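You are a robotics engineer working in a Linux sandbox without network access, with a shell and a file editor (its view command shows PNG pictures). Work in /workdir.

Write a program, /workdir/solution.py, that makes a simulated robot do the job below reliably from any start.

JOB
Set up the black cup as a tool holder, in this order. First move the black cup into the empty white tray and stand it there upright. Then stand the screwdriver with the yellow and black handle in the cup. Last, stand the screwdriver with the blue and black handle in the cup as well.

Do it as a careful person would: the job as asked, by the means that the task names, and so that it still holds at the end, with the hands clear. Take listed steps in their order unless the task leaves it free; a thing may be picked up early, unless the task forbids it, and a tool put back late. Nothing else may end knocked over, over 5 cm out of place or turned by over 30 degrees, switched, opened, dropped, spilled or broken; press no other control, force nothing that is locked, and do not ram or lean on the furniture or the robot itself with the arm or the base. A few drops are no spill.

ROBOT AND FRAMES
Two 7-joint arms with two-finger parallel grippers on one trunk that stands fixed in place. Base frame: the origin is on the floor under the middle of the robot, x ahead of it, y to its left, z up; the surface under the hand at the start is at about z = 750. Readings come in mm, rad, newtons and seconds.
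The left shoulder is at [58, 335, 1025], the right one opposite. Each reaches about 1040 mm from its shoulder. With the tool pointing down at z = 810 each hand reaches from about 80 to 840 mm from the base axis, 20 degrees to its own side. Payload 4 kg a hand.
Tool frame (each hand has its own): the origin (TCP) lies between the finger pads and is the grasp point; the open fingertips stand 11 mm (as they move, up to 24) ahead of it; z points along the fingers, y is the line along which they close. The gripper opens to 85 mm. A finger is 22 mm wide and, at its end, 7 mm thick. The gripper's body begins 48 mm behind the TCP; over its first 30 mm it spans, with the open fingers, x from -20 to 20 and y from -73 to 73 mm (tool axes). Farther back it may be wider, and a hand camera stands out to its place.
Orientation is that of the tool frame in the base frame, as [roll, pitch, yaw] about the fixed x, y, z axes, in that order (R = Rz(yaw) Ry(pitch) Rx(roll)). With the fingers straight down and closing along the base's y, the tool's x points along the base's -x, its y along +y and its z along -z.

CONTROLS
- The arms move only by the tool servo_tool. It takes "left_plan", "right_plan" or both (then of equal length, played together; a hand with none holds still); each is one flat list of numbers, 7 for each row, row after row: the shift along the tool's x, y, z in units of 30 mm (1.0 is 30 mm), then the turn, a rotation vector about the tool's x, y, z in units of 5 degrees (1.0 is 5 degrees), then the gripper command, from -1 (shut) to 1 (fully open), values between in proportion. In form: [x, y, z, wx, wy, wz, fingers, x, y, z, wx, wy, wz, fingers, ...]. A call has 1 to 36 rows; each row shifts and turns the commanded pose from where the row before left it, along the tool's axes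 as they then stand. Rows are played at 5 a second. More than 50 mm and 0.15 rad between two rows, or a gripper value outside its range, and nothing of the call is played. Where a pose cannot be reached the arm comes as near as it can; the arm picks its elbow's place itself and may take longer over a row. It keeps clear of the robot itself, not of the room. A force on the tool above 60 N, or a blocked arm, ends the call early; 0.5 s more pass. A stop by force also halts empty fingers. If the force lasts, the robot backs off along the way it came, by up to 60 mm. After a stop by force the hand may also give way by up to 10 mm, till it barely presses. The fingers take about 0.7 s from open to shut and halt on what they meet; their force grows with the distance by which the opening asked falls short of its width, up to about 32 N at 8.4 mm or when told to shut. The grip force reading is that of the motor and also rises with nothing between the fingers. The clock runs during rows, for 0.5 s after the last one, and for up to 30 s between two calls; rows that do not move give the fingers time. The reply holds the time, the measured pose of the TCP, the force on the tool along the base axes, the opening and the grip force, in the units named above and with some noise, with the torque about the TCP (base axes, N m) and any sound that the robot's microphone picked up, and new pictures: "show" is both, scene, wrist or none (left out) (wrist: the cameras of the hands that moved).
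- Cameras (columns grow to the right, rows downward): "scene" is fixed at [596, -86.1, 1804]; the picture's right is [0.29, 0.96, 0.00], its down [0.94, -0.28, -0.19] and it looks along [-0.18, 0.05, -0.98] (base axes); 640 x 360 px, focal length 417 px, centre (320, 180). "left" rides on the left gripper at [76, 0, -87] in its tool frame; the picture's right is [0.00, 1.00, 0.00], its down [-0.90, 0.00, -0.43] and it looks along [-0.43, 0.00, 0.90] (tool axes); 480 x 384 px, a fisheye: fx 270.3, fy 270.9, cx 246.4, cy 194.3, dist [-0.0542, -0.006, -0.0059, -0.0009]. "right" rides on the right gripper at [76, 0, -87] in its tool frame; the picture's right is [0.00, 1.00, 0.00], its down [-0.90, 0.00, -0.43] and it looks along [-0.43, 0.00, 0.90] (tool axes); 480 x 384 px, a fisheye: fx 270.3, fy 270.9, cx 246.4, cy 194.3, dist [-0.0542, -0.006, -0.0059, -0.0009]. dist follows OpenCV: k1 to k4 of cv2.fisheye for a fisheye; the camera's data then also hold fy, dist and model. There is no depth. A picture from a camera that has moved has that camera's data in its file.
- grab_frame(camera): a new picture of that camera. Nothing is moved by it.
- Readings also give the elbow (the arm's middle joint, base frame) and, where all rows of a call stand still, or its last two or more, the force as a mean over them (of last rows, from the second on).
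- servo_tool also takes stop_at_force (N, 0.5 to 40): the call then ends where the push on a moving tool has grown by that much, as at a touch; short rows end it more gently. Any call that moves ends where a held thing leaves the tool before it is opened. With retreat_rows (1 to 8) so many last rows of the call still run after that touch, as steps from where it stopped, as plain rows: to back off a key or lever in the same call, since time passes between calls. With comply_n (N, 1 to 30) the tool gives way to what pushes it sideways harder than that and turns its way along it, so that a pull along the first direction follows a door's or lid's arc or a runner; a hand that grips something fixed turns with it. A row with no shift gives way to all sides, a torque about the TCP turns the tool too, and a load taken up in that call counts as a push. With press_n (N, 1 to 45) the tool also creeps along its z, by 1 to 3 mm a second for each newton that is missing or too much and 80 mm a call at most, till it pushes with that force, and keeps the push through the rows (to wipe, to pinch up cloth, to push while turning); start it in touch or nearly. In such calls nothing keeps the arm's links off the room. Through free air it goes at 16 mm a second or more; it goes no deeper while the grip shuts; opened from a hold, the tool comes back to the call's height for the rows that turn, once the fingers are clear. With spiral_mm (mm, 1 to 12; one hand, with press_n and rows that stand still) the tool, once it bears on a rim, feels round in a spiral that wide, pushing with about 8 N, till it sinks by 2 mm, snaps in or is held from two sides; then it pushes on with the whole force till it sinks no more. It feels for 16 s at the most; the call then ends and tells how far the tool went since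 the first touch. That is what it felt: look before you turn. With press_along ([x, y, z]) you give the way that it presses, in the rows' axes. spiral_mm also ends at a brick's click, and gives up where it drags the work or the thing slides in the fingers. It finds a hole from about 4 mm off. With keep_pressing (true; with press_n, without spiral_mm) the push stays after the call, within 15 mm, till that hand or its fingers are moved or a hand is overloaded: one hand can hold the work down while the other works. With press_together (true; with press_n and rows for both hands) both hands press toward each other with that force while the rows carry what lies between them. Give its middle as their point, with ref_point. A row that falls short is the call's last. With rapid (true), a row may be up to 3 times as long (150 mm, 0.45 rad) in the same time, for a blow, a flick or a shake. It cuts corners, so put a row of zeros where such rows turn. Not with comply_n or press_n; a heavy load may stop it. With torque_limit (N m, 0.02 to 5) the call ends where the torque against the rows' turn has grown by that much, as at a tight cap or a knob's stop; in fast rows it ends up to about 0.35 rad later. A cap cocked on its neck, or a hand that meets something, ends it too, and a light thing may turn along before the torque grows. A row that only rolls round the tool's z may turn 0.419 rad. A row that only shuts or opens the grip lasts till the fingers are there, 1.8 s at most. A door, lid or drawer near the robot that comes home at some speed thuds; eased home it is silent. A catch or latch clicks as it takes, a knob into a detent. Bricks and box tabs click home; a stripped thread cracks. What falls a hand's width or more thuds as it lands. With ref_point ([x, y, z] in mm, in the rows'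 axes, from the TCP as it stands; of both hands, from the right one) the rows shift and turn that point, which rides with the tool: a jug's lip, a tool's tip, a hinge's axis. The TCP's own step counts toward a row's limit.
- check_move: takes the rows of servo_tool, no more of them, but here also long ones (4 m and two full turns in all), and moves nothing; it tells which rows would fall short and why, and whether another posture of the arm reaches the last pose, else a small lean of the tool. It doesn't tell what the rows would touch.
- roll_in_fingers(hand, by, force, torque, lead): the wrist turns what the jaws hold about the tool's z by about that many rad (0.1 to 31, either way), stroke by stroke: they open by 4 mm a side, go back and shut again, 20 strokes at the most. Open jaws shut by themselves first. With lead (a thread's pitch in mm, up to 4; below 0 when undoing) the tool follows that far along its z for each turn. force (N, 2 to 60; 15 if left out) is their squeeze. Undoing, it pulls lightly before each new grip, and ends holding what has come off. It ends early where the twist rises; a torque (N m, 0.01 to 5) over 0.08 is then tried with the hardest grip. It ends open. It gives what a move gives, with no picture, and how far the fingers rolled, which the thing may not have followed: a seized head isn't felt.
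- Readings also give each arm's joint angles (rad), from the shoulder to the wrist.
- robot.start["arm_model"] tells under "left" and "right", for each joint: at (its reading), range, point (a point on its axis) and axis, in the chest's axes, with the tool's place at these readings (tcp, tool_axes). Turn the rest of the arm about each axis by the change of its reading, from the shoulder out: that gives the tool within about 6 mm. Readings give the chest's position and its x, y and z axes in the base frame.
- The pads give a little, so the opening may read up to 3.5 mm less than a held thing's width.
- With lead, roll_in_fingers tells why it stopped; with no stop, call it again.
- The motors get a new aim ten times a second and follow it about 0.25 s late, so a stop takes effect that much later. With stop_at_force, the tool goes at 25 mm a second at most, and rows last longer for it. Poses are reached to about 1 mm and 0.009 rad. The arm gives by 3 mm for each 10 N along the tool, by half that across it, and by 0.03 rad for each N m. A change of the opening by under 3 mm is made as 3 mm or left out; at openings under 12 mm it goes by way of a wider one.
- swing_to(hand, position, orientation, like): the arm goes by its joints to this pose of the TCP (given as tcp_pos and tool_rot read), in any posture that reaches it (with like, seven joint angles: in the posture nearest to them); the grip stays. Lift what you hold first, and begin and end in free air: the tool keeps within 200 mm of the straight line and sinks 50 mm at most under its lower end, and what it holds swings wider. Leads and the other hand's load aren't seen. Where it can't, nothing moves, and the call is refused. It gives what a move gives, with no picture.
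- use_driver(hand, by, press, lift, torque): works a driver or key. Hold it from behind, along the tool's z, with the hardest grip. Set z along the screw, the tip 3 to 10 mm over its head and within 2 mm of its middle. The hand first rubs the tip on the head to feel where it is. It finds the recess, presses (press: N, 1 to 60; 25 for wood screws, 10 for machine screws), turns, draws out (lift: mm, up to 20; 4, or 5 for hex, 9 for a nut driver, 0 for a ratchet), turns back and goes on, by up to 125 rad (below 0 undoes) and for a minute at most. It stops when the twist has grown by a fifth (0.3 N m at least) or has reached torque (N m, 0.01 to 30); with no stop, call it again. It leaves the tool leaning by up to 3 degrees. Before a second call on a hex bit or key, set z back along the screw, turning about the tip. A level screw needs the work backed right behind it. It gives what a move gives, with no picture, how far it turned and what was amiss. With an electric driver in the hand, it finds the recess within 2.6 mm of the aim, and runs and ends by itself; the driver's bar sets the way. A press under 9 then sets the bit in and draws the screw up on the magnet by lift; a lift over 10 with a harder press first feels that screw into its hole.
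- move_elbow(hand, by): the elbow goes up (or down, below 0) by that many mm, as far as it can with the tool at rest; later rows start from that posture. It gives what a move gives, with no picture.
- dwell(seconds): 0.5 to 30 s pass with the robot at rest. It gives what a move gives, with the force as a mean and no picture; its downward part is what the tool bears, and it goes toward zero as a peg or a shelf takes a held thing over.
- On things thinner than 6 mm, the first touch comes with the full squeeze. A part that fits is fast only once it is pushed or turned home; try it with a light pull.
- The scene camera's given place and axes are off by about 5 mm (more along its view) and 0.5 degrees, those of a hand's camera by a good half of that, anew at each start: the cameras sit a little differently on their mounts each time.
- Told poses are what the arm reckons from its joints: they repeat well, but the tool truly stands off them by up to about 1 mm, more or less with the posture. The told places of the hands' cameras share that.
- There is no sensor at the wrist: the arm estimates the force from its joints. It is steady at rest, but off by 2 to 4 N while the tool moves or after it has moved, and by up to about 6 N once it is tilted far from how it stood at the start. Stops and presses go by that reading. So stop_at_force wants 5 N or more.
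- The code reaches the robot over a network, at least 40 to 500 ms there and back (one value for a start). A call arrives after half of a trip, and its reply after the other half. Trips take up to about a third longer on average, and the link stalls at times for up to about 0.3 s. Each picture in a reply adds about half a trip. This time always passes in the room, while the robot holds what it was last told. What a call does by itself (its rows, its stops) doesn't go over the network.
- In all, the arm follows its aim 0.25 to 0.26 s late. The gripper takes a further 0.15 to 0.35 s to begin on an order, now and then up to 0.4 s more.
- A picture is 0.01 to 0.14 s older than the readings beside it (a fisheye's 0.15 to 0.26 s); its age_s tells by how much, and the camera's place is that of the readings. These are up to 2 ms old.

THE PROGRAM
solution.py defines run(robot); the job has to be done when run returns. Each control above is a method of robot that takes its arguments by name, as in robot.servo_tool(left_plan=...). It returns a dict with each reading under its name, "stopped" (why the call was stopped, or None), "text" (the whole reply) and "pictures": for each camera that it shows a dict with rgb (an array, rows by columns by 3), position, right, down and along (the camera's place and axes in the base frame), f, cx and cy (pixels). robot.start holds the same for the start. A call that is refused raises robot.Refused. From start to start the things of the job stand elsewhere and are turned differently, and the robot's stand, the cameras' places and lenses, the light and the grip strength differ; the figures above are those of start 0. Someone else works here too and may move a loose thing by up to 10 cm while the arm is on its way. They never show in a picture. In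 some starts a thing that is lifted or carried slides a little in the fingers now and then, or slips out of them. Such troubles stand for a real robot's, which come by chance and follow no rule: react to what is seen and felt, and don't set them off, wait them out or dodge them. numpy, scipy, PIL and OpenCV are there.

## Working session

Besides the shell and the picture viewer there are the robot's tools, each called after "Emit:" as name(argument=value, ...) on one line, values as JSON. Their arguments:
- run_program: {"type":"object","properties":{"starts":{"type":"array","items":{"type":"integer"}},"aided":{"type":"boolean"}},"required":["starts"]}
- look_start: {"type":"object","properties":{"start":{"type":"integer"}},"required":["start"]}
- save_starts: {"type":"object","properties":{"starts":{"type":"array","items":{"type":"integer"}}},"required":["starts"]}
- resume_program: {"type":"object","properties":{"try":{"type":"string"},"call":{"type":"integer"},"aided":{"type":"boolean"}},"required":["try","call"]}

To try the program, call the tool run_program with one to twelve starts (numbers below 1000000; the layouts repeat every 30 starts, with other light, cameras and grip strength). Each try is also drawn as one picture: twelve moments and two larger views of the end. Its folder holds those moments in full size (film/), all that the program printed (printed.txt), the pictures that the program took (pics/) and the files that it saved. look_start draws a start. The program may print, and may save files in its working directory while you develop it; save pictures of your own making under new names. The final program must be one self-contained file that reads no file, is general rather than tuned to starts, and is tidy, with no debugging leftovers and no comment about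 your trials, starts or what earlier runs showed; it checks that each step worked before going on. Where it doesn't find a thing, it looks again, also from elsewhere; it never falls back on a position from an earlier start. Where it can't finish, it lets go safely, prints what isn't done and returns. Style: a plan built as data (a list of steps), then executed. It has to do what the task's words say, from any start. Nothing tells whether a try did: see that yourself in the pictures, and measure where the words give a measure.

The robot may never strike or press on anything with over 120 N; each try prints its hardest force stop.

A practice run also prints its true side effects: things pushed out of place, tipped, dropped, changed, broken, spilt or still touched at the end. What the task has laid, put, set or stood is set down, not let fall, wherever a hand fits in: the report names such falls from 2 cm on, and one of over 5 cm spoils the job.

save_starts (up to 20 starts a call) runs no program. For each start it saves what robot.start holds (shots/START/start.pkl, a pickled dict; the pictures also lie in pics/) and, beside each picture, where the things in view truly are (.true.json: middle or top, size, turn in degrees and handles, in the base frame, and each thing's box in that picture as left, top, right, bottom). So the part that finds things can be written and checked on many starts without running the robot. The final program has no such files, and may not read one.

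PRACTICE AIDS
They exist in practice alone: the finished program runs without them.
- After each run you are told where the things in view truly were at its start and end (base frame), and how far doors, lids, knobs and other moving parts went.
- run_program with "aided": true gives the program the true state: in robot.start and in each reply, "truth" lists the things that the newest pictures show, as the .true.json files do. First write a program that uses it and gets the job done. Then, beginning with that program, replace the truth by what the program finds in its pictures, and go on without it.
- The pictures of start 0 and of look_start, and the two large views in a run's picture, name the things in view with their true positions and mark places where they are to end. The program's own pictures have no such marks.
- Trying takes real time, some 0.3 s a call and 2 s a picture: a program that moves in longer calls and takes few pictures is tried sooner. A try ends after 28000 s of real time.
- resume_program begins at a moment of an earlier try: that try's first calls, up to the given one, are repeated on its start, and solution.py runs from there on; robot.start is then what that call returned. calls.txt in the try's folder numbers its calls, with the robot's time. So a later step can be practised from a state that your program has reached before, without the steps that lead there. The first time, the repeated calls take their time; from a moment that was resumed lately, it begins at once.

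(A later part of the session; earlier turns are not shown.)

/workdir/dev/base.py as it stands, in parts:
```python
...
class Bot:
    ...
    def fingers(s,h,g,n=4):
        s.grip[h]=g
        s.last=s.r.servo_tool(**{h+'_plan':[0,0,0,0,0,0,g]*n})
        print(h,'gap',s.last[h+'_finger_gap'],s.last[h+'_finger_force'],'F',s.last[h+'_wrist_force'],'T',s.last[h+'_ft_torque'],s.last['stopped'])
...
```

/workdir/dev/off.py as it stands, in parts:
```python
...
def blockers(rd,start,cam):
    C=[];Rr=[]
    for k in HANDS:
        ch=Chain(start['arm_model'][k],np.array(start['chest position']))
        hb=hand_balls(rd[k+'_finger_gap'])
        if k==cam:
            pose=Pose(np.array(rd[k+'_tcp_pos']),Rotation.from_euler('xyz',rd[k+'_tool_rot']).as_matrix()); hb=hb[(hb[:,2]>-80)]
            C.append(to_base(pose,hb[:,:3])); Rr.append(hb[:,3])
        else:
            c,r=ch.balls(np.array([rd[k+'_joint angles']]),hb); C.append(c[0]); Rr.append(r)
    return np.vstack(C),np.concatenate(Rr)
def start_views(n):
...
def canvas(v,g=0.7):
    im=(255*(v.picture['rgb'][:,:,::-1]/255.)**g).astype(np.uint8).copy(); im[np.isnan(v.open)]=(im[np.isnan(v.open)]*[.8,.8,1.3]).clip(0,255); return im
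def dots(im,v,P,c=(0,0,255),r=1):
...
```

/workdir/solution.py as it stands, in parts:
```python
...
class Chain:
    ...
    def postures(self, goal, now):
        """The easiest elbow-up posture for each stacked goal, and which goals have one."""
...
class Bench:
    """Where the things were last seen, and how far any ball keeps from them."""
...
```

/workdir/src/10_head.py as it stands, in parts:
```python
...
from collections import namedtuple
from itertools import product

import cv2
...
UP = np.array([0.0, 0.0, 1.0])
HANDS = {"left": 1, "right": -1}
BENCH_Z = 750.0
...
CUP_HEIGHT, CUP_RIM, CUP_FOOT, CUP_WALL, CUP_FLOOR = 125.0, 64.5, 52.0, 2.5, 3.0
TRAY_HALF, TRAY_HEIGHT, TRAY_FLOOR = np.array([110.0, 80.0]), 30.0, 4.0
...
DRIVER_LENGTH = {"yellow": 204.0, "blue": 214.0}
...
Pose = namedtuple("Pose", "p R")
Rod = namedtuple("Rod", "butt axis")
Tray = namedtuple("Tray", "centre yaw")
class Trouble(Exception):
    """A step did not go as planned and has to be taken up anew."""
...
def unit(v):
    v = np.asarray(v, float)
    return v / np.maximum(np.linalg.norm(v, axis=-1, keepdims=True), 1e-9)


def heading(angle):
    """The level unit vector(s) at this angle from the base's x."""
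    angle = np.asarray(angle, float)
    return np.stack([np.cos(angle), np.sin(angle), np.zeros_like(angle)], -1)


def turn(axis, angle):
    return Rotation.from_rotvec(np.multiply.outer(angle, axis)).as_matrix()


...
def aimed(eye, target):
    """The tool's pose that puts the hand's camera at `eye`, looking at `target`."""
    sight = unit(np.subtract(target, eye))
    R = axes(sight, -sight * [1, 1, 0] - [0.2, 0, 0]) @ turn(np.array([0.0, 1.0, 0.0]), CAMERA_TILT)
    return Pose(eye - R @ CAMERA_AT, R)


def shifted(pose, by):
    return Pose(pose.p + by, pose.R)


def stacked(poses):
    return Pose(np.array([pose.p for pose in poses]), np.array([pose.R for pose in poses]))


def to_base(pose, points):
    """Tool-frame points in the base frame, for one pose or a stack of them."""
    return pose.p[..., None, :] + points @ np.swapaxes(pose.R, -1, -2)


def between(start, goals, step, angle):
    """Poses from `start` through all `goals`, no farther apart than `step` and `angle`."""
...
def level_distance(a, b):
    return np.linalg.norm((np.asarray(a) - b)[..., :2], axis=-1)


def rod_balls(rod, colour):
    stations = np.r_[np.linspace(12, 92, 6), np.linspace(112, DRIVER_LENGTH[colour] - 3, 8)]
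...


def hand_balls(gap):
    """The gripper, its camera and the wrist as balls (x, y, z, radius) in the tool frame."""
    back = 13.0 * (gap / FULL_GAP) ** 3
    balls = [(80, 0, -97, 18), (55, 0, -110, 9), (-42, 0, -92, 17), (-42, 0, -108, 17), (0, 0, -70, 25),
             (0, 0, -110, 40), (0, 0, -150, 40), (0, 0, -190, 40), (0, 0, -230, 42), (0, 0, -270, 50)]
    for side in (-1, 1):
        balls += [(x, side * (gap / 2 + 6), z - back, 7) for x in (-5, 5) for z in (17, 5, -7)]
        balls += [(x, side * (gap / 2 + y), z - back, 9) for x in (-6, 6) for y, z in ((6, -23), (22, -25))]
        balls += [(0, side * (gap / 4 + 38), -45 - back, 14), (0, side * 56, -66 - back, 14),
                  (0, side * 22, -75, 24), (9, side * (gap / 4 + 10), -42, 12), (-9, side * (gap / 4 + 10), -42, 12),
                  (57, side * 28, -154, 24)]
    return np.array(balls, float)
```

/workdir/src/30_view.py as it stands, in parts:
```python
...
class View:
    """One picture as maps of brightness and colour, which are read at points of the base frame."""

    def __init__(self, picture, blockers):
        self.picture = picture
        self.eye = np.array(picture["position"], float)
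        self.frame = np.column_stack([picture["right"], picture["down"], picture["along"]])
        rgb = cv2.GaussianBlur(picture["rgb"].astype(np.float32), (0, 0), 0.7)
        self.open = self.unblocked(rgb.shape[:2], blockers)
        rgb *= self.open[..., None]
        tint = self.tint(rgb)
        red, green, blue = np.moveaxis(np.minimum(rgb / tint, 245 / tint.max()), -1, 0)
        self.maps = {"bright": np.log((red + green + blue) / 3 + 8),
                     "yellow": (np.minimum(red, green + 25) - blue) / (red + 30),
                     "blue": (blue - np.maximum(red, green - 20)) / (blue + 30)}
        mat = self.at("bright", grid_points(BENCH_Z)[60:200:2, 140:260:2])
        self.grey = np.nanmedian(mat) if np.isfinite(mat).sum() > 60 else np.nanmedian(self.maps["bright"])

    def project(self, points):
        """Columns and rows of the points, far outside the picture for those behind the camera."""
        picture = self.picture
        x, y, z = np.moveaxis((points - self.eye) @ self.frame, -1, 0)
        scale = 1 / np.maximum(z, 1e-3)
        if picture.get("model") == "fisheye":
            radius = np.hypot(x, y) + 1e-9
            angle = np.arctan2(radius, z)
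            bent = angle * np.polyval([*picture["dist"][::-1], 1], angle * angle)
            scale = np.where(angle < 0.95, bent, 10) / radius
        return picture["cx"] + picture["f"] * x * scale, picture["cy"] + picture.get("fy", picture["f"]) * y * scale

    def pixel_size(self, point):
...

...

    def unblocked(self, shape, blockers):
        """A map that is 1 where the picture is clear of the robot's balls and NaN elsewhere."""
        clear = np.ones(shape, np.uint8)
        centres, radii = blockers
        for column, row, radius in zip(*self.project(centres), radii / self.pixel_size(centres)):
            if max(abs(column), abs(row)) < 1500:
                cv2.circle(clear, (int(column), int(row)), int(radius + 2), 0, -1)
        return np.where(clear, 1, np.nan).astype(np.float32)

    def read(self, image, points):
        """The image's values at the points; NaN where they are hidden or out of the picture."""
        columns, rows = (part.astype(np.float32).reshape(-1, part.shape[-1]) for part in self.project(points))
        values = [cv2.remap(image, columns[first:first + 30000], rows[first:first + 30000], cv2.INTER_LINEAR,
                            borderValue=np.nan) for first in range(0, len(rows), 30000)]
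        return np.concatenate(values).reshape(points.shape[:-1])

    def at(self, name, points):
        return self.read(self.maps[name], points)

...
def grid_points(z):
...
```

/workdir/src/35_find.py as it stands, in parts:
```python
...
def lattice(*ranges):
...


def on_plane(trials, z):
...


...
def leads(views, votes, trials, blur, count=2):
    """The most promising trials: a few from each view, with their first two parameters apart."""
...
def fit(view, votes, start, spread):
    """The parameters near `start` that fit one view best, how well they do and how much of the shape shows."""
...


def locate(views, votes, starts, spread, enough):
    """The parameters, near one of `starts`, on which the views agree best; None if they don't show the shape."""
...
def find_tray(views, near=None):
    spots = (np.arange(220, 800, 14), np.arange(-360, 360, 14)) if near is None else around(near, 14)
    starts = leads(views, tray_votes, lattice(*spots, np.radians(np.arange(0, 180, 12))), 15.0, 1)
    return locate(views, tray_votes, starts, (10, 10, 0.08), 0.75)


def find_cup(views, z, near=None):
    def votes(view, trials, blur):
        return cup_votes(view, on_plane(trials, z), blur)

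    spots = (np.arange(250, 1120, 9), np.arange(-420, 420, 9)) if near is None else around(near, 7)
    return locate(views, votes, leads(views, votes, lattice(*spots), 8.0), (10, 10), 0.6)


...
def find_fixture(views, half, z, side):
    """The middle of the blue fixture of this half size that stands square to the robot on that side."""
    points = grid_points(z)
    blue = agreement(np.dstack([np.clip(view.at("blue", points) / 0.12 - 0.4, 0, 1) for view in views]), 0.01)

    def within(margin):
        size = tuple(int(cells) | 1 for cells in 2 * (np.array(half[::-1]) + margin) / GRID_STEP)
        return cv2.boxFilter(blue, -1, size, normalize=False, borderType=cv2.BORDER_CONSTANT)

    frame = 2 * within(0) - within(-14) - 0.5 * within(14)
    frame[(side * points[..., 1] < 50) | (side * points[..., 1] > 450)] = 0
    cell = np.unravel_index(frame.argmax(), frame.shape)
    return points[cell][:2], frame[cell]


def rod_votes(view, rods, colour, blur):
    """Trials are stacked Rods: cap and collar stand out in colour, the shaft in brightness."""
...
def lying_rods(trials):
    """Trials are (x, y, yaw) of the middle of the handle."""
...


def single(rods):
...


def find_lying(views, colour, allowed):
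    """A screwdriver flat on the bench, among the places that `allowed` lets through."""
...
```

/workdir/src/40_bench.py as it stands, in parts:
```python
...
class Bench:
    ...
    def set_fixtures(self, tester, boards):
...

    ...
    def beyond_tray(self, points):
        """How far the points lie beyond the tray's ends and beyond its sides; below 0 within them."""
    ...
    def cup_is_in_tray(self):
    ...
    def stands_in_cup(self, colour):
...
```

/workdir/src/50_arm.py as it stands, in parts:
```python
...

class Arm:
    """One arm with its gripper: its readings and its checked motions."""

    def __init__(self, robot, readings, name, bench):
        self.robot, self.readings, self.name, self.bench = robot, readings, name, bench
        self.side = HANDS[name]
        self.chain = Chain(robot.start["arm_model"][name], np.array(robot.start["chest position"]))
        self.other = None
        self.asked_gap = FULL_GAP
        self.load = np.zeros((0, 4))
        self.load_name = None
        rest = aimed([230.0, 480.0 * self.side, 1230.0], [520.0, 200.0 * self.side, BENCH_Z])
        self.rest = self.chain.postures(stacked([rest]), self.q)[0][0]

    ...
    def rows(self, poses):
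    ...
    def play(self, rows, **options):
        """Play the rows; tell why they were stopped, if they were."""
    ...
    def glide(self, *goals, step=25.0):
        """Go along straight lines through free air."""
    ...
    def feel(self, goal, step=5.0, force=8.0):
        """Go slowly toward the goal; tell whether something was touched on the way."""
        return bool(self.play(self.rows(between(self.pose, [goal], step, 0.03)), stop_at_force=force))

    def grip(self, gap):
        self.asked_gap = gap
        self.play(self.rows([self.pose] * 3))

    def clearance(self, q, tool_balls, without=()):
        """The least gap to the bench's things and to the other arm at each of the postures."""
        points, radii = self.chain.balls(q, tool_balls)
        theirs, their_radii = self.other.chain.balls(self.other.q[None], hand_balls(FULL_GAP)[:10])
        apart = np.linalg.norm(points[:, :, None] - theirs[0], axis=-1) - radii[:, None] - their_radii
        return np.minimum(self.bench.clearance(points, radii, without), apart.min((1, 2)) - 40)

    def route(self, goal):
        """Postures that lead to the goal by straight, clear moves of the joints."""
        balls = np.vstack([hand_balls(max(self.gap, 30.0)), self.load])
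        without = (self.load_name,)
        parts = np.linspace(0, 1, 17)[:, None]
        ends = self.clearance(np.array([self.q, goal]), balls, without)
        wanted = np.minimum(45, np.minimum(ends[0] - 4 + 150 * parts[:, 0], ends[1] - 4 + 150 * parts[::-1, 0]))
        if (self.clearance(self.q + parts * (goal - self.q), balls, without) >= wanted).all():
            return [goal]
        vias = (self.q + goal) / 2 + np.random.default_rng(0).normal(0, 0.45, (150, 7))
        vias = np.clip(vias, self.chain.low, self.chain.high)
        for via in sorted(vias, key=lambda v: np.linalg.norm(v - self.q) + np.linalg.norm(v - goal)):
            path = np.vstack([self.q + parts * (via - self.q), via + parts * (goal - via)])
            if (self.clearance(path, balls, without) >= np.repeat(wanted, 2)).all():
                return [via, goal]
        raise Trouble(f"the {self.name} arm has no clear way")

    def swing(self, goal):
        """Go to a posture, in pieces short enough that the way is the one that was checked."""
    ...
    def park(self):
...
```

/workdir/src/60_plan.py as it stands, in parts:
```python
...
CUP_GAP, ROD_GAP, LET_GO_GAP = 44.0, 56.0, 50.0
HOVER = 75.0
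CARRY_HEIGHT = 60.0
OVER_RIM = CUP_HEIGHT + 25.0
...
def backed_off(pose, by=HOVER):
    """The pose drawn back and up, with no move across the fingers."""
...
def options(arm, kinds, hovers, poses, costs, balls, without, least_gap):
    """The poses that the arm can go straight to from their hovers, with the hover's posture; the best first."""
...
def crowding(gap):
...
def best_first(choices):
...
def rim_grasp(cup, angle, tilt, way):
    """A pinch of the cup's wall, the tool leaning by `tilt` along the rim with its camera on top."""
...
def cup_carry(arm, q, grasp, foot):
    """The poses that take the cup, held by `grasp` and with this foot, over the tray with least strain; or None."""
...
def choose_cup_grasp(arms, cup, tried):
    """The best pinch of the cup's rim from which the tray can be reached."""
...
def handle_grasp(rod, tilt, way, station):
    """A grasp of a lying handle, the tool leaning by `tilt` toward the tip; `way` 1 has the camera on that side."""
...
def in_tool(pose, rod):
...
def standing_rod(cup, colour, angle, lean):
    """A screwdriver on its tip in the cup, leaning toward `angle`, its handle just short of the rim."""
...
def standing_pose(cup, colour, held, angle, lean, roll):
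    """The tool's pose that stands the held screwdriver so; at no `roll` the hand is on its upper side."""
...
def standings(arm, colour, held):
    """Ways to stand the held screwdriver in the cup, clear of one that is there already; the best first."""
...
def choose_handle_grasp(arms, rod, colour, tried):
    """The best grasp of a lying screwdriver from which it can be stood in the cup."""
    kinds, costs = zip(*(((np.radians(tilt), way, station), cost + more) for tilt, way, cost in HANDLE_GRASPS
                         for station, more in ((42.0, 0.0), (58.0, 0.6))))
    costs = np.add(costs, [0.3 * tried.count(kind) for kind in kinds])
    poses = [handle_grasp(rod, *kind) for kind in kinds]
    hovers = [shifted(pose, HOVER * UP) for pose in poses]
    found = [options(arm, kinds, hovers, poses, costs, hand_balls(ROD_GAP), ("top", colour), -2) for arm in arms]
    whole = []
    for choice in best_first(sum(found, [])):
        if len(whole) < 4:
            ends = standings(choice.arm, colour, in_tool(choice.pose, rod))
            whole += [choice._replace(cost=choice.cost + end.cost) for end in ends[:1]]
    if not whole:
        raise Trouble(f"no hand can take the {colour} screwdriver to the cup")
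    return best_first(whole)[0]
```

```bash
cd /workdir && python3 - <<'E'
s=open('src/30_view.py').read()
a=s.index('    def __init__'); b=s.index('    def project(')
s=s[:a]+'''    def __init__(self, picture, blockers):
        self.picture = picture
        self.eye = np.array(picture["position"], float)
        self.frame = np.column_stack([picture["right"], picture["down"], picture["along"]])
        rgb = cv2.GaussianBlur(picture["rgb"].astype(np.float32), (0, 0), 0.7)
        rgb[self.covered(blockers)] = np.nan
        tint = self.tint(rgb)
        red, green, blue = np.moveaxis(np.minimum(rgb / tint, 245 / tint.max()), -1, 0)
        self.maps = {"bright": np.log((red + green + blue) / 3 + 8),
                     "yellow": (np.minimum(red, green + 25) - blue) / (red + 30),
                     "blue": (blue - np.maximum(red, green - 20)) / (blue + 30)}
        mat = self.at("bright", grid_points(BENCH_Z)[60:200:2, 140:260:2])
        self.grey = np.nanmedian(mat if np.isfinite(mat).sum() > 60 else self.maps["bright"])

'''+s[b:]
a=s.index('    def unblocked('); b=s.index('    def read(')
s=s[:a]+'''    def covered(self, balls):
        """The pixels that the balls (x, y, z, radius) cover."""
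        mask = np.zeros(self.picture["rgb"].shape[:2], np.uint8)
        for column, row, radius in zip(*self.project(balls[:, :3]), balls[:, 3] / self.pixel_size(balls[:, :3])):
            if max(abs(column), abs(row)) < 1500:
                cv2.circle(mask, (int(column), int(row)), int(radius + 2), 1, -1)
        return mask > 0

    def without(self, balls):
        """The same view with what lies behind the balls left out."""
        view, hidden = copy(self), self.covered(balls)
        view.maps = {name: np.where(hidden, np.float32("nan"), image) for name, image in self.maps.items()}
        return view

'''+s[b:]
open('src/30_view.py','w').write(s)

s=open('src/10_head.py').read()
s=s.replace("from itertools import product\n","from copy import copy\nfrom itertools import product\n")
s=s.replace('''def hand_balls(gap):''','''def cup_balls(foot):
    ring = heading(np.linspace(0, 2 * np.pi, 20, endpoint=False))
    wall = [foot + (radius - 10) * ring + height * UP for radius, height in
            ((CUP_FOOT, 8), (CUP_FOOT + 3, 35), (CUP_FOOT + 6, 62), (CUP_RIM - 1, 90), (CUP_RIM, CUP_HEIGHT - 8))]
    core = [(*(foot + height * UP), 50.0) for height in (50, 75)]
    return np.vstack([np.pad(np.vstack(wall), ((0, 0), (0, 1)), constant_values=12.0), core])


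def carried_balls(pose, balls):
    """Tool-frame balls in the base frame."""
    return np.column_stack([to_base(pose, balls[:, :3]), balls[:, 3]])


def hand_balls(gap):''')
open('src/10_head.py','w').write(s)

s=open('src/35_find.py').read()
s=s.replace('''    return locate(views, tray_votes, starts, (10, 10, 0.08), 0.75)
''','''    found, _ = locate(views, tray_votes, starts, (10, 10, 0.08), 0.75)
    return None if found is None else Tray(np.r_[found[:2], BENCH_Z], found[2])
''').replace('''    return locate(views, votes, leads(views, votes, lattice(*spots), 8.0), (10, 10), 0.6)
''','''    found, _ = locate(views, votes, leads(views, votes, lattice(*spots), 8.0), (10, 10), 0.6)
    return None if found is None else np.r_[found, z]
''').replace('''    return points[cell][:2], frame[cell]
''','''    return points[cell][:2] if frame[cell] > 450 else None
''')
s+='''def leaning_rods(trials, cup, colour):
    """Trials are (x, y) of the butt and of the tip, which is on the cup's floor."""
    tip, length = on_plane(trials[:, 2:], cup[2] + CUP_FLOOR), DRIVER_LENGTH[colour]
    span = tip[:, :2] - trials[:, :2]
    axis = unit(np.column_stack([span, -np.sqrt(np.maximum(length ** 2 - (span ** 2).sum(1), 1))]))
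    return Rod(tip - length * axis, axis)


def find_standing(views, colour, cup):
    """A screwdriver that stands on its tip in the cup, and how well it shows."""
    def votes(view, trials, blur):
        return rod_votes(view, leaning_rods(trials, cup, colour), colour, blur)

    rods = [standing_rod(cup, colour, *kind) for kind in lattice(np.radians(np.arange(0, 360, 5)), np.radians(np.arange(10, 42, 3)))]
    trials = np.array([[*butt[:2], *(butt + DRIVER_LENGTH[colour] * axis)[:2]] for butt, axis in rods])
    found, value = locate(views, votes, leads(views, votes, trials, 6.0, 1), (7, 7, 7, 7), 0.4)
    return (None if found is None else single(leaning_rods(found[None], cup, colour))), value


def find_held(view, pose, colour, held):
    """The screwdriver between the fingers, in the tool frame: it can slide along the pads and pivot on them."""
    def rods(trials):
        spin = turn(np.array([0.0, 1.0, 0.0]), trials[:, 2])
        slide = trials[:, :1] * held.axis + trials[:, 1:2] * np.cross(held.axis, [0, 1, 0])
        return Rod((spin @ (held.butt + slide)[..., None])[..., 0], spin @ held.axis)

    def votes(view, trials, blur):
        butt, axis = rods(trials)
        return rod_votes(view, Rod(to_base(pose, butt), axis @ pose.R.T), colour, blur) - 0.0

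    found, value, _ = fit(view, votes, np.zeros(3), (6, 3, 0.1))
    return single(rods(found[None])), value


'''
open('src/35_find.py','w').write(s)

s=open('src/60_plan.py').read()
s=s.replace('''    """The best grasp of a lying screwdriver from which it can be stood in the cup."""''','''    """The best grasp of a lying screwdriver; if there is one, one from which it can be stood in the cup."""''')
a=s.index("    found = [options(arm, kinds, hovers, poses, costs, hand_balls(ROD_GAP)")
s=s[:a]+'''    found = best_first(sum((options(arm, kinds, hovers, poses, costs, hand_balls(ROD_GAP), ("top", colour), -2)
                            for arm in arms), []))
    if not found:
        raise Trouble(f"no hand can get at the {colour} screwdriver")
    whole = []
    for choice in found[:10]:
        if len(whole) < 4:
            ends = standings(choice.arm, colour, in_tool(choice.pose, rod))
            whole += [choice._replace(cost=choice.cost + end.cost) for end in ends[:1]]
    return best_first(whole or found)[0]


def resting_places(arm):
    """Free places on the bench for what the arm holds, turned so that it is easy to take again; the best first."""
    bench, load = arm.bench, arm.load
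    spots = lattice(bench.tester[0] + np.arange(-270, 200, 40), arm.side * np.arange(-100, 500, 40),
                    np.radians(np.arange(-180, 180, 30)))
    spin = turn(UP, spots[:, 2])
    poses = Pose(on_plane(spots, 0.0) + spin @ load.resting.p, spin @ load.resting.R)
    points = to_base(poses, load.balls[:, :3])
    gap = bench.clearance(points, load.balls[:, 3], ("top", load.name))
    on_bench = (points[..., 0] > bench.tester[0] - 320).all(1)
    if bench.tray is not None:
        on_bench &= (bench.beyond_tray(points).max(0) > 0).all(1)
    costs = (crowding(gap - 20) + 1 - np.cos(spots[:, 2] + arm.side * np.radians(80))
             + level_distance(spots, [bench.tester[0] - 190, 300 * arm.side, 0]) / 300)
    best = [i for i in np.argsort(costs) if on_bench[i] and gap[i] > 15][:150]
    poses = [Pose(poses.p[i], poses.R[i]) for i in best]
    return options(arm, best, [shifted(pose, HOVER * UP) for pose in poses], poses, costs[best],
                   hand_balls(ROD_GAP), ("top", load.name), 10) if best else []


'''
open('src/60_plan.py','w').write(s)

s=open('src/50_arm.py').read()
s=s.replace('''class Arm:''','''# What a hand holds: its balls in the tool frame, and the tool's pose were it resting on the bench at the origin.
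Load = namedtuple("Load", "name balls resting")


class Arm:''')
s=s.replace('''        self.load = np.zeros((0, 4))
        self.load_name = None
''','''        self.load = None
''')
s=s.replace('''        balls = np.vstack([hand_balls(max(self.gap, 30.0)), self.load])
        without = (self.load_name,)
''','''        balls, without = hand_balls(max(self.gap, 30.0)), ()
        if self.load:
            balls, without = np.vstack([balls, self.load.balls]), (self.load.name,)
''')
s=s.replace('''        """Go slowly toward the goal; tell whether something was touched on the way."""
        return bool(self.play(self.rows(between(self.pose, [goal], step, 0.03)), stop_at_force=force))
''','''        """Go slowly toward the goal; tell whether something was touched on the way."""
        stopped = self.play(self.rows(between(self.pose, [goal], step, 0.03)), stop_at_force=force)
        if self.load and not self.holds():
            raise Trouble(f"the {self.name} hand lost what it held")
        return bool(stopped)

    def holds(self):
        return self.gap > 1.5
''')
s=s.replace('''    def clearance(self, q''','''    def balls(self, for_camera):
        """Balls round the arm as it stands; for its own camera only those round the fingers."""
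        hand = hand_balls(self.gap)
        if for_camera == self.name:
            return carried_balls(self.pose, hand[hand[:, 2] > -80])
        points, radii = self.chain.balls(self.q[None], hand)
        return np.column_stack([points[0], radii])

    def clearance(self, q''')
open('src/50_arm.py','w').write(s)

s=open('dev/off.py').read()
s=s.replace("return np.vstack(C),np.concatenate(Rr)","return np.column_stack([np.vstack(C),np.concatenate(Rr)])").replace("im[np.isnan(v.open)]=(im[np.isnan(v.open)]*[.8,.8,1.3]).clip(0,255)","m=np.isnan(v.maps['bright']); im[m]=(im[m]*[.8,.8,1.3]).clip(0,255)")
open('dev/off.py','w').write(s)
E
cat > src/70_job.py <<'E'
# ---------------------------------------------------------------- the job

ATTEMPTS = 8

# Further places to look from when something is not found: (hand, the camera's place, what it looks at).
LOOKOUTS = [(name, (x, side * y, z), (ahead, side * aside, BENCH_Z))
            for x, y, z, ahead, aside in ((420, 130, 1230, 520, 60), (640, 110, 1250, 860, 60), (360, 400, 1200, 480, 430))
            for name, side in HANDS.items()]


class Job:
    """Looks at the bench and moves the cup and the screwdrivers."""

    def __init__(self, robot):
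        self.robot = robot
        self.bench = Bench()
        self.readings = dict(robot.start)
        self.arms = {name: Arm(robot, self.readings, name, self.bench) for name in HANDS}
        self.arms["left"].other, self.arms["right"].other = self.arms["right"], self.arms["left"]
        self.tried = []

    # -- looking

    def look(self, *cameras):
        return [View(self.robot.grab_frame(camera=camera)["pictures"][camera],
                     np.vstack([arm.balls(camera) for arm in self.arms.values()])) for camera in cameras]

    def take_stock(self, views):
        """Note where everything is in the views; tell whether all was found."""
        bench = self.bench
        fixtures = find_fixture(views, TESTER_HALF, BENCH_Z + 35, -1), find_fixture(views, BOARDS_HALF, BENCH_Z + 18, 1)
        if all(middle is not None for middle in fixtures):
            bench.set_fixtures(*fixtures)
        if bench.tester is None:
            return False
        bench.cup = find_cup(views, BENCH_Z)
        bench.tray = find_tray(views if bench.cup is None else [view.without(cup_balls(bench.cup)) for view in views])
        if bench.cup_is_in_tray():
            bench.cup[2] += TRAY_FLOOR
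        bench.rods = {}
        for colour in DRIVER_LENGTH:
            sightings = [find_lying(views, colour, bench.is_open)]
            if bench.cup is not None:
                sightings.append(find_standing(views, colour, bench.cup))
            rod, value = max(sightings, key=lambda sighting: sighting[1])
            if value > 0.25:
                bench.rods[colour] = rod
        return bench.cup is not None and bench.tray is not None and len(bench.rods) == len(DRIVER_LENGTH)

    def survey(self):
        """Find all things with the arms drawn back, and from other places if some don't show."""
        for arm in self.arms.values():
            arm.park()
        views = self.look("scene", *HANDS)
        for name, eye, target in LOOKOUTS:
            if self.take_stock(views):
                return
            arm = self.arms[name]
            q, good = arm.chain.postures(stacked([aimed(eye, target)]), arm.q)
            if good[0]:
                arm.swing(q[0])
                views += self.look(name)
                arm.park()
        self.take_stock(views)

    def see_cup(self, views, within):
        """Note where the cup is now; it must be about where it was."""
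        cup = find_cup(views, self.bench.cup[2], self.bench.cup)
        if cup is None or level_distance(cup, self.bench.cup) > within:
            raise Trouble("the cup is not where it was")
        shift, self.bench.cup = cup - self.bench.cup, cup
        return shift

    def see_screwdriver(self, arm, colour, within):
        """Note where the lying screwdriver is now, from the hand's camera; it must be about where it was."""
        before = self.bench.rods[colour]
        rod, _ = find_lying(self.look(arm.name), colour, lambda points: level_distance(points, before.butt) < 220)
        if rod is not None:
            self.bench.rods[colour] = rod
        if rod is None or max(level_distance(rod.butt + 50 * rod.axis, before.butt + 50 * before.axis),
                              100 * np.linalg.norm(rod.axis - before.axis)) > within:
            raise Trouble(f"the {colour} screwdriver is not where it was")
        return rod

    # -- the cup

    def pick_cup(self):
        bench = self.bench
        if bench.cup is None or bench.tray is None:
            raise Trouble("the cup or the tray is not to be seen")
        _, arm, q, _, kind = choose_cup_grasp(self.arms.values(), bench.cup, self.tried)
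        self.tried.append(kind)
        arm.grip(CUP_GAP)
        arm.swing(q)
        self.see_cup(self.look(arm.name), 45)
        arm.glide(backed_off(rim_grasp(bench.cup, *kind), 45))
        self.see_cup(self.look(arm.name), 12)
        if arm.feel(rim_grasp(bench.cup, *kind)):
            raise Trouble("the fingers met something on the way to the cup's wall")
        self.see_cup(self.look(arm.name), 12)
        arm.grip(0.0)
        if not 1.5 < arm.gap < 10:
            raise Trouble("the fingers did not close on the cup's wall")
        pose, balls = arm.pose, cup_balls(bench.cup)
        arm.load = Load("cup", np.column_stack([(balls[:, :3] - pose.p) @ pose.R, balls[:, 3]]),
                        shifted(pose, BENCH_Z * UP - bench.cup))
        return arm, pose.R.T @ (bench.cup - pose.p)

    def move_cup(self):
        """Take the cup by its wall, carry it over the tray and set it down there."""
        bench = self.bench
        arm, held = self.pick_cup()

        def foot():
            return arm.pose.p + arm.pose.R @ held

        for _ in range(4):
            path = cup_carry(arm, arm.q, arm.pose, foot())
            if path is None:
                raise Trouble("the tray is out of the hand's reach")
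            arm.glide(path[0], step=12.0)
            arm.glide(*path[1:], step=20.0)
            self.see_tray(arm)
            if level_distance(foot(), bench.tray.centre) > 25:
                continue
            down = shifted(arm.pose, bench.tray.centre + TRAY_FLOOR * UP - foot())
            arm.glide(shifted(down, (CARRY_HEIGHT - TRAY_FLOOR) * UP))
            touched = arm.feel(shifted(down, -12 * UP), step=3.0, force=6.0)
            self.see_tray(arm)
            bench.cup = np.r_[foot()[:2], BENCH_Z + TRAY_FLOOR]
            if touched and bench.cup_is_in_tray():
                return self.let_go(arm, CUP_GAP)
        raise Trouble("the cup did not come to stand in the tray")

    def see_tray(self, arm):
        """Note where the tray is now, looking past the cup in the hand."""
        views = [view.without(carried_balls(arm.pose, arm.load.balls)) for view in self.look("scene", *HANDS)]
        tray = find_tray(views, self.bench.tray.centre)
        if tray is None:
            raise Trouble("the tray is not to be seen")
        self.bench.tray = tray

    # -- the screwdrivers

    def pick_screwdriver(self, colour):
        bench = self.bench
        if colour not in bench.rods:
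            raise Trouble(f"the {colour} screwdriver is not to be seen")
        _, arm, q, _, kind = choose_handle_grasp(self.arms.values(), bench.rods[colour], colour, self.tried)
        self.tried.append(kind)
        arm.grip(ROD_GAP)
        arm.swing(q)
        rod = self.see_screwdriver(arm, colour, 30)
        arm.glide(shifted(handle_grasp(rod, *kind), 45 * UP))
        rod = self.see_screwdriver(arm, colour, 10)
        if arm.feel(handle_grasp(rod, *kind)):
            raise Trouble(f"the fingers met something on the way to the {colour} handle")
        arm.grip(0.0)
        if not 24 < arm.gap < 39:
            raise Trouble(f"the fingers did not close on the {colour} handle")
        held = in_tool(arm.pose, rod)
        held = Rod(held.butt * [1, 0, 1], unit(held.axis * [1, 0, 1]))
        arm.load = Load(colour, rod_balls(held, colour), handle_grasp(single(lying_rods(np.zeros((1, 3)))), *kind))
        self.see_held(arm, held)
        arm.glide(shifted(arm.pose, 110 * UP), step=15.0)
        return arm, held

    def see_held(self, arm, held):
        find_held(self.look(arm.name)[0], arm.pose, arm.load.name, held)
        return held

    def stand_screwdriver(self, colour):
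        """Take the screwdriver by its handle and lower it, tip first, on to the cup's floor."""
        bench = self.bench
        arm, held = self.pick_screwdriver(colour)
        for _ in range(4):
            held = self.see_held(arm, held)
            ways = standings(arm, colour, held)
            if not ways:
                raise Trouble(f"the {colour} screwdriver needs another grasp")
            arm.swing(ways[0].q)
            held = self.see_held(arm, held)
            if np.linalg.norm(self.see_cup(self.look("scene", *HANDS), 150)) > 25:
                continue
            pose = standing_pose(bench.cup, colour, held, *ways[0].kind)
            arm.glide(shifted(pose, OVER_RIM * UP))
            if not arm.feel(shifted(pose, 60 * UP)) and np.linalg.norm(self.see_cup(self.look("scene", *HANDS), 150)) < 12:
                if arm.feel(shifted(pose, -25 * UP), step=3.0, force=6.0) and arm.pose.p[2] < pose.p[2] + 20:
                    self.see_held(arm, held)
                    return self.let_go(arm, LET_GO_GAP)
            arm.glide(shifted(pose, OVER_RIM * UP), step=12.0)
        raise Trouble(f"the {colour} screwdriver did not reach the cup's floor")

    # -- letting go

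    def let_go(self, arm, gap):
        arm.load = None
        arm.grip(gap)
        arm.glide(backed_off(arm.pose, 110), step=15.0)

    def clear_hands(self):
        """Set down what a hand still holds, and draw the hands back from the bench."""
        for arm in self.arms.values():
            if arm.load and arm.holds():
                arm.glide(shifted(arm.pose, 60 * UP), step=12.0)
                places = resting_places(arm)
                if not places:
                    raise Trouble("there is no free place on the bench")
                arm.swing(places[0].q)
                arm.feel(shifted(places[0].pose, -15 * UP), step=3.0, force=6.0)
            if arm.asked_gap == 0.0 or arm.pose.p[2] < 1000:
                self.let_go(arm, max(arm.asked_gap, CUP_GAP, arm.gap + 15))


Step = namedtuple("Step", "task is_done do")

PLAN = [
    Step("stand the black cup in the white tray",
         lambda bench: bench.cup_is_in_tray(), lambda job: job.move_cup()),
    Step("stand the yellow and black screwdriver in the cup",
         lambda bench: bench.stands_in_cup("yellow"), lambda job: job.stand_screwdriver("yellow")),
    Step("stand the blue and black screwdriver in the cup",
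         lambda bench: bench.stands_in_cup("blue"), lambda job: job.stand_screwdriver("blue")),
]


def run(robot):
    job = Job(robot)
    attempts = dict.fromkeys(PLAN, 0)
    to_do = PLAN
    while True:
        try:
            job.clear_hands()
            job.survey()
            to_do = [step for step in PLAN if not step.is_done(job.bench)]
            if not to_do or attempts[to_do[0]] >= ATTEMPTS:
                break
            attempts[to_do[0]] += 1
            print(f"Next: {to_do[0].task}.")
            to_do[0].do(job)
        except (Trouble, robot.Refused) as trouble:
            print(f"Trouble: {trouble}.")
            attempts[to_do[0]] += 1
            if attempts[to_do[0]] > ATTEMPTS + 3:
                break
    print("Not done: " + "; ".join(step.task for step in to_do) + "." if to_do else "The job is done.")
E
cat > dev/hook.py <<'E'


# ======== development hooks (not part of the final program)
import pickle, traceback, time as _time
np.set_printoptions(precision=1, suppress=True, linewidth=220)
_N={'yellow':'cross screwdriver','blue':'flat screwdriver'}
class _D: T={}; log=[]; out=[]; job=None; last={}
def _p(*a): _D.out.append('%6.1f '%(_D.job.readings['time_s'] if _D.job else 0)+' '.join(str(x) for x in a))
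def _trod(col):
    t=_D.T.get(_N[col])
    if not t: return None
    a=unit(np.array(t['centre'])-t['handles'][0]); y=np.radians(t['yaw']); ti=np.radians(t['tilt'])
    b=np.array([np.cos(y)*np.cos(ti),np.sin(y)*np.cos(ti),np.sin(ti)])
    c=[b*[s,s,u] for s in(1,-1) for u in(1,-1)]; b=max(c,key=lambda v:v@a); a=b if b@a>0.998 else a
    return Rod(np.array(t['centre'])-a*DRIVER_LENGTH[col]/2,a)
def _truth(r):
    for t in r.get('truth') or []:
        _D.T[t['name']]=t
        if t['name'] in('cup','parts tray',*_N.values()):
            o=_D.last.get(t['name']); c=np.array(t['centre'])
            held=[a.load.name for a in _D.job.arms.values() if a.load] if _D.job else []
            if (o is None or np.linalg.norm(o-c)>4) and t['name'] not in [_N.get(h,h) for h in held]: _p('   TRUTH',t['name'],t['centre'],'yaw',t['yaw'],'tilt',t['tilt']); _D.last[t['name']]=c
class _R:
    def __init__(s,r): s.r=r; s.start=r.start; s.Refused=r.Refused; s.n=0
    def __getattr__(s,k):
        def f(**kw):
            s.n+=1
            try: r=getattr(s.r,k)(**kw)
            except s.Refused as e: _p('REFUSED',k,e); raise
            _truth(r)
            if k=='grab_frame':
                j=_D.job; c=kw['camera']
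                _D.log.append(dict(tag=traceback.extract_stack()[-4].name if traceback.extract_stack()[-3].name in('look',) else traceback.extract_stack()[-3].name,cam=c,pic=r['pictures'][c],truth=list(_D.T.values()),rd={a:b for a,b in j.readings.items() if a not in('pictures','truth')},
                    blockers=np.vstack([a.balls(c) for a in j.arms.values()]),load={a.name:a.load and (a.load.name,a.load.balls) for a in j.arms.values()},tester=j.bench.tester,call=s.n))
            elif k!='check_move':
                h=kw.get('hand') or ('left' if 'left_plan' in kw else 'right')
                ex=[l for l in r['text'].split('\n') if l.split(':')[0] not in s.start and 'joints allow' not in l and l.strip()]
                if r['stopped'] or ex or 'stop_at_force' in kw: _p('  #%d'%s.n,k,h,np.array(r[h+'_tcp_pos']),'gap',r[h+'_finger_gap'],'F',r[h+'_wrist_force'],(r['stopped'] or '')[:70],[e[:90] for e in ex if 'topped' not in e[:12]] or '')
            return r
        return f
def _wrap(name,show):
    f=globals()[name]
    def g(*a,**k):
        t=_time.time(); r=f(*a,**k)
        try: m=show(r,*a,**k)
        except Exception as e: m='hook error %r'%e
        _p('  ',name,m,'[pic %d, %.1fs]'%(len(_D.log)-1,_time.time()-t)); return r
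    globals()[name]=g
def _ec(r,n): return 'None' if r is None else '%s err %s'%(r,(r[:2]-_D.T[n]['centre'][:2]) if n in _D.T else '')
def _er(r,col):
    if r[0] is None: return col+' None'
    t=_trod(col); return '%s %s v%.2f'%(col,r[0].butt,r[1])+(' err %s %.0f°'%(r[0].butt-t.butt,np.degrees(np.arccos(min(1,r[0].axis@t.axis)))) if t else '')
def _eh(r,v,pose,col,held):
    d=lambda h:'(%.0f %.0f %.0f %.0f°)'%(*h.butt,np.degrees(np.arctan2(h.axis[2],h.axis[0])))
    t=_trod(col); return 'assumed %s seen %s v%.2f true %s'%(d(held),d(r[0]),r[1],d(in_tool(pose,t)) if t else '')
_wrap('find_cup',lambda r,*a:_ec(r,'cup')); _wrap('find_tray',lambda r,*a:_ec(r and r.centre,'parts tray')+(' cup %s tilt %s'%(_D.T['cup']['centre'],_D.T['cup']['tilt']) if len(a)>1 and 'cup' in _D.T else ''))
_wrap('find_lying',lambda r,v,col,*a:_er(r,col)); _wrap('find_standing',lambda r,v,col,*a:_er(r,col)); _wrap('find_held',_eh)
_wrap('choose_cup_grasp',lambda r,*a:'%s %s c%.1f'%(r.arm.name,np.degrees(r.kind[:2]),r.cost))
_wrap('choose_handle_grasp',lambda r,*a:'%s b%.0f w%d s%.0f c%.1f'%(r.arm.name,np.degrees(r.kind[0]),*r.kind[1:],r.cost))
_sp=standing_pose
def _lg(self,arm,gap,f=Job.let_go): _p('   let_go',arm.name,arm.pose.p,arm.load and arm.load.name); return f(self,arm,gap)
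Job.let_go=_lg
_ji=Job.__init__
def _init(s,r): _ji(s,r); _D.job=s
Job.__init__=_init
_run=run; _print=print
def print(*a): _p(*a); _print('%.0f'%_D.job.readings['time_s'],*a) if not a[0].startswith('Next') else None
def run(robot):
    _D.T={}; _D.log=[]; _D.out=[]; _D.job=None; _D.last={}
    try: _truth(robot.start); _run(_R(robot))
    except Exception: _D.out.append(traceback.format_exc()); _print(traceback.format_exc()[-600:])
    finally:
        open('log.txt','w').write('\n'.join(_D.out)+'\n')
        for e in _D.log: e['pic']=dict(e['pic'],rgb=cv2.imencode('.png',e['pic']['rgb'])[1])
        pickle.dump(_D.log,open('log.pkl','wb'))
E
cat > dev/build.sh <<'E'
#!/bin/sh
cd /workdir; if [ "$1" = final ]; then cat src/[0-9]*.py > solution.py; else cat src/[0-9]*.py dev/hook.py > solution.py; fi; python3 -c "import solution" && wc -l solution.py
E
chmod +x dev/build.sh; dev/build.sh; df -h /workdir | tail -1
```

```text
1233 solution.py
/dev/vda        252G  1.6G   80G   2% /
```

Emit:
run_program(starts=[0,1], aided=true)

```text
start 0: the program ran to its end; ended at 383 s after 210 calls; force stops 0; side effects: none; picture: runs/008_start0/film.png
truly, at the start (base frame, mm): cup middle [669.0, -11.0, 813.0], turned -175.0 degrees; parts tray middle [435.0, 6.0, 765.0], turned 73.0 degrees; cross screwdriver middle [506.0, 297.0, 765.0], turned -37.0 degrees; flat screwdriver middle [491.0, -217.0, 765.0], turned 7.0 degrees
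truly, at the end (base frame, mm): cup middle [438.0, 20.0, 817.0], turned -162.0 degrees; parts tray middle [435.0, 6.0, 765.0], turned 73.0 degrees; cross screwdriver middle [469.0, 40.0, 857.0], turned -152.0 degrees; flat screwdriver middle [439.0, -23.0, 864.0], turned 93.0 degrees
truly, parts that move: inspect button slides from 0 (shut) to 3 (open) mm: -0 at the start, -0 to -0 on the way, -0 at the end; tester hood turns from 0 (shut) to 92 (open) degrees: -0 at the start, -0 to -0 on the way, -0 at the end; test button slides from 0 (shut) to 3 (open) mm: -0 at the start, -0 to -0 on the way, -0 at the end; tool drawer slides from 0 (shut) to 380 (open) mm: 0 at the start, 0 to 0 on the way, 0 at the end; read code button slides from 0 (shut) to 3 (open) mm: -0 at the start, -0 to -0 on the way, -0 at the end; calibrate button slides from 0 (shut) to 3 (open) mm: -0 at the start, -0 to -0 on the way, -0 at the end; blue bar lamp switch turns from -35 (shut) to 35 (open) degrees: 35 at the start, 35 to 35 on the way, 35 at the end; ring light dial turns from -100 (shut) to 100 (open) degrees: 100 at the start, 100 to 100 on the way, 100 at the end
152 Trouble: the yellow screwdriver did not reach the cup's floor.
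216 Trouble: the left hand did not arrive (stopped in row 6 (left hand): the held thing left the tool; the commanded pose is now the measured one).
356 Trouble: no hand can get at the blue screwdriver.
362 Trouble: no hand can get at the blue screwdriver.
369 Trouble: no hand can get at the blue screwdriver.
375 Trouble: no hand can get at the blue screwdriver.
382 Not done: stand the blue and black screwdriver in the cup.

start 1: the program ran to its end; ended at 309 s after 125 calls; force stops 0; side effects: none; picture: runs/008_start1/film.png
truly, at the start (base frame, mm): cup middle [991.0, -98.0, 813.0], turned 165.0 degrees; parts tray middle [489.0, 140.0, 765.0], turned -10.0 degrees; cross screwdriver middle [622.0, 240.0, 765.0], turned -90.0 degrees; flat screwdriver middle [482.0, -211.0, 765.0], turned 60.0 degrees; tester hood middle [723.0, -265.0, 837.0], turned to -0.0 degrees (shut 0.0, open 92.0)
truly, at the end (base frame, mm): cup middle [480.0, 144.0, 817.0], turned -145.0 degrees; parts tray middle [489.0, 140.0, 765.0], turned -10.0 degrees; cross screwdriver middle [508.0, 170.0, 857.0], turned -134.0 degrees; flat screwdriver middle [445.0, 161.0, 861.0], turned -16.0 degrees
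truly, parts that move: tester hood turns from 0 (shut) to 92 (open) degrees: -0 at the start, -0 to -0 on the way, -0 at the end; test button slides from 0 (shut) to 3 (open) mm: -0 at the start, -0 to -0 on the way, -0 at the end; inspect button slides from 0 (shut) to 3 (open) mm: -0 at the start, -0 to -0 on the way, -0 at the end; tool drawer slides from 0 (shut) to 380 (open) mm: 0 at the start, 0 to 0 on the way, 0 at the end; read code button slides from 0 (shut) to 3 (open) mm: -0 at the start, -0 to -0 on the way, -0 at the end; calibrate button slides from 0 (shut) to 3 (open) mm: -0 at the start, -0 to -0 on the way, -0 at the end; blue bar lamp switch turns from -35 (shut) to 35 (open) degrees: 35 at the start, 35 to 35 on the way, 35 at the end; ring light dial turns from -100 (shut) to 100 (open) degrees: 100 at the start, 100 to 100 on the way, 100 at the end
188 Trouble: it found no way there; nothing moved.
308 The job is done.
```

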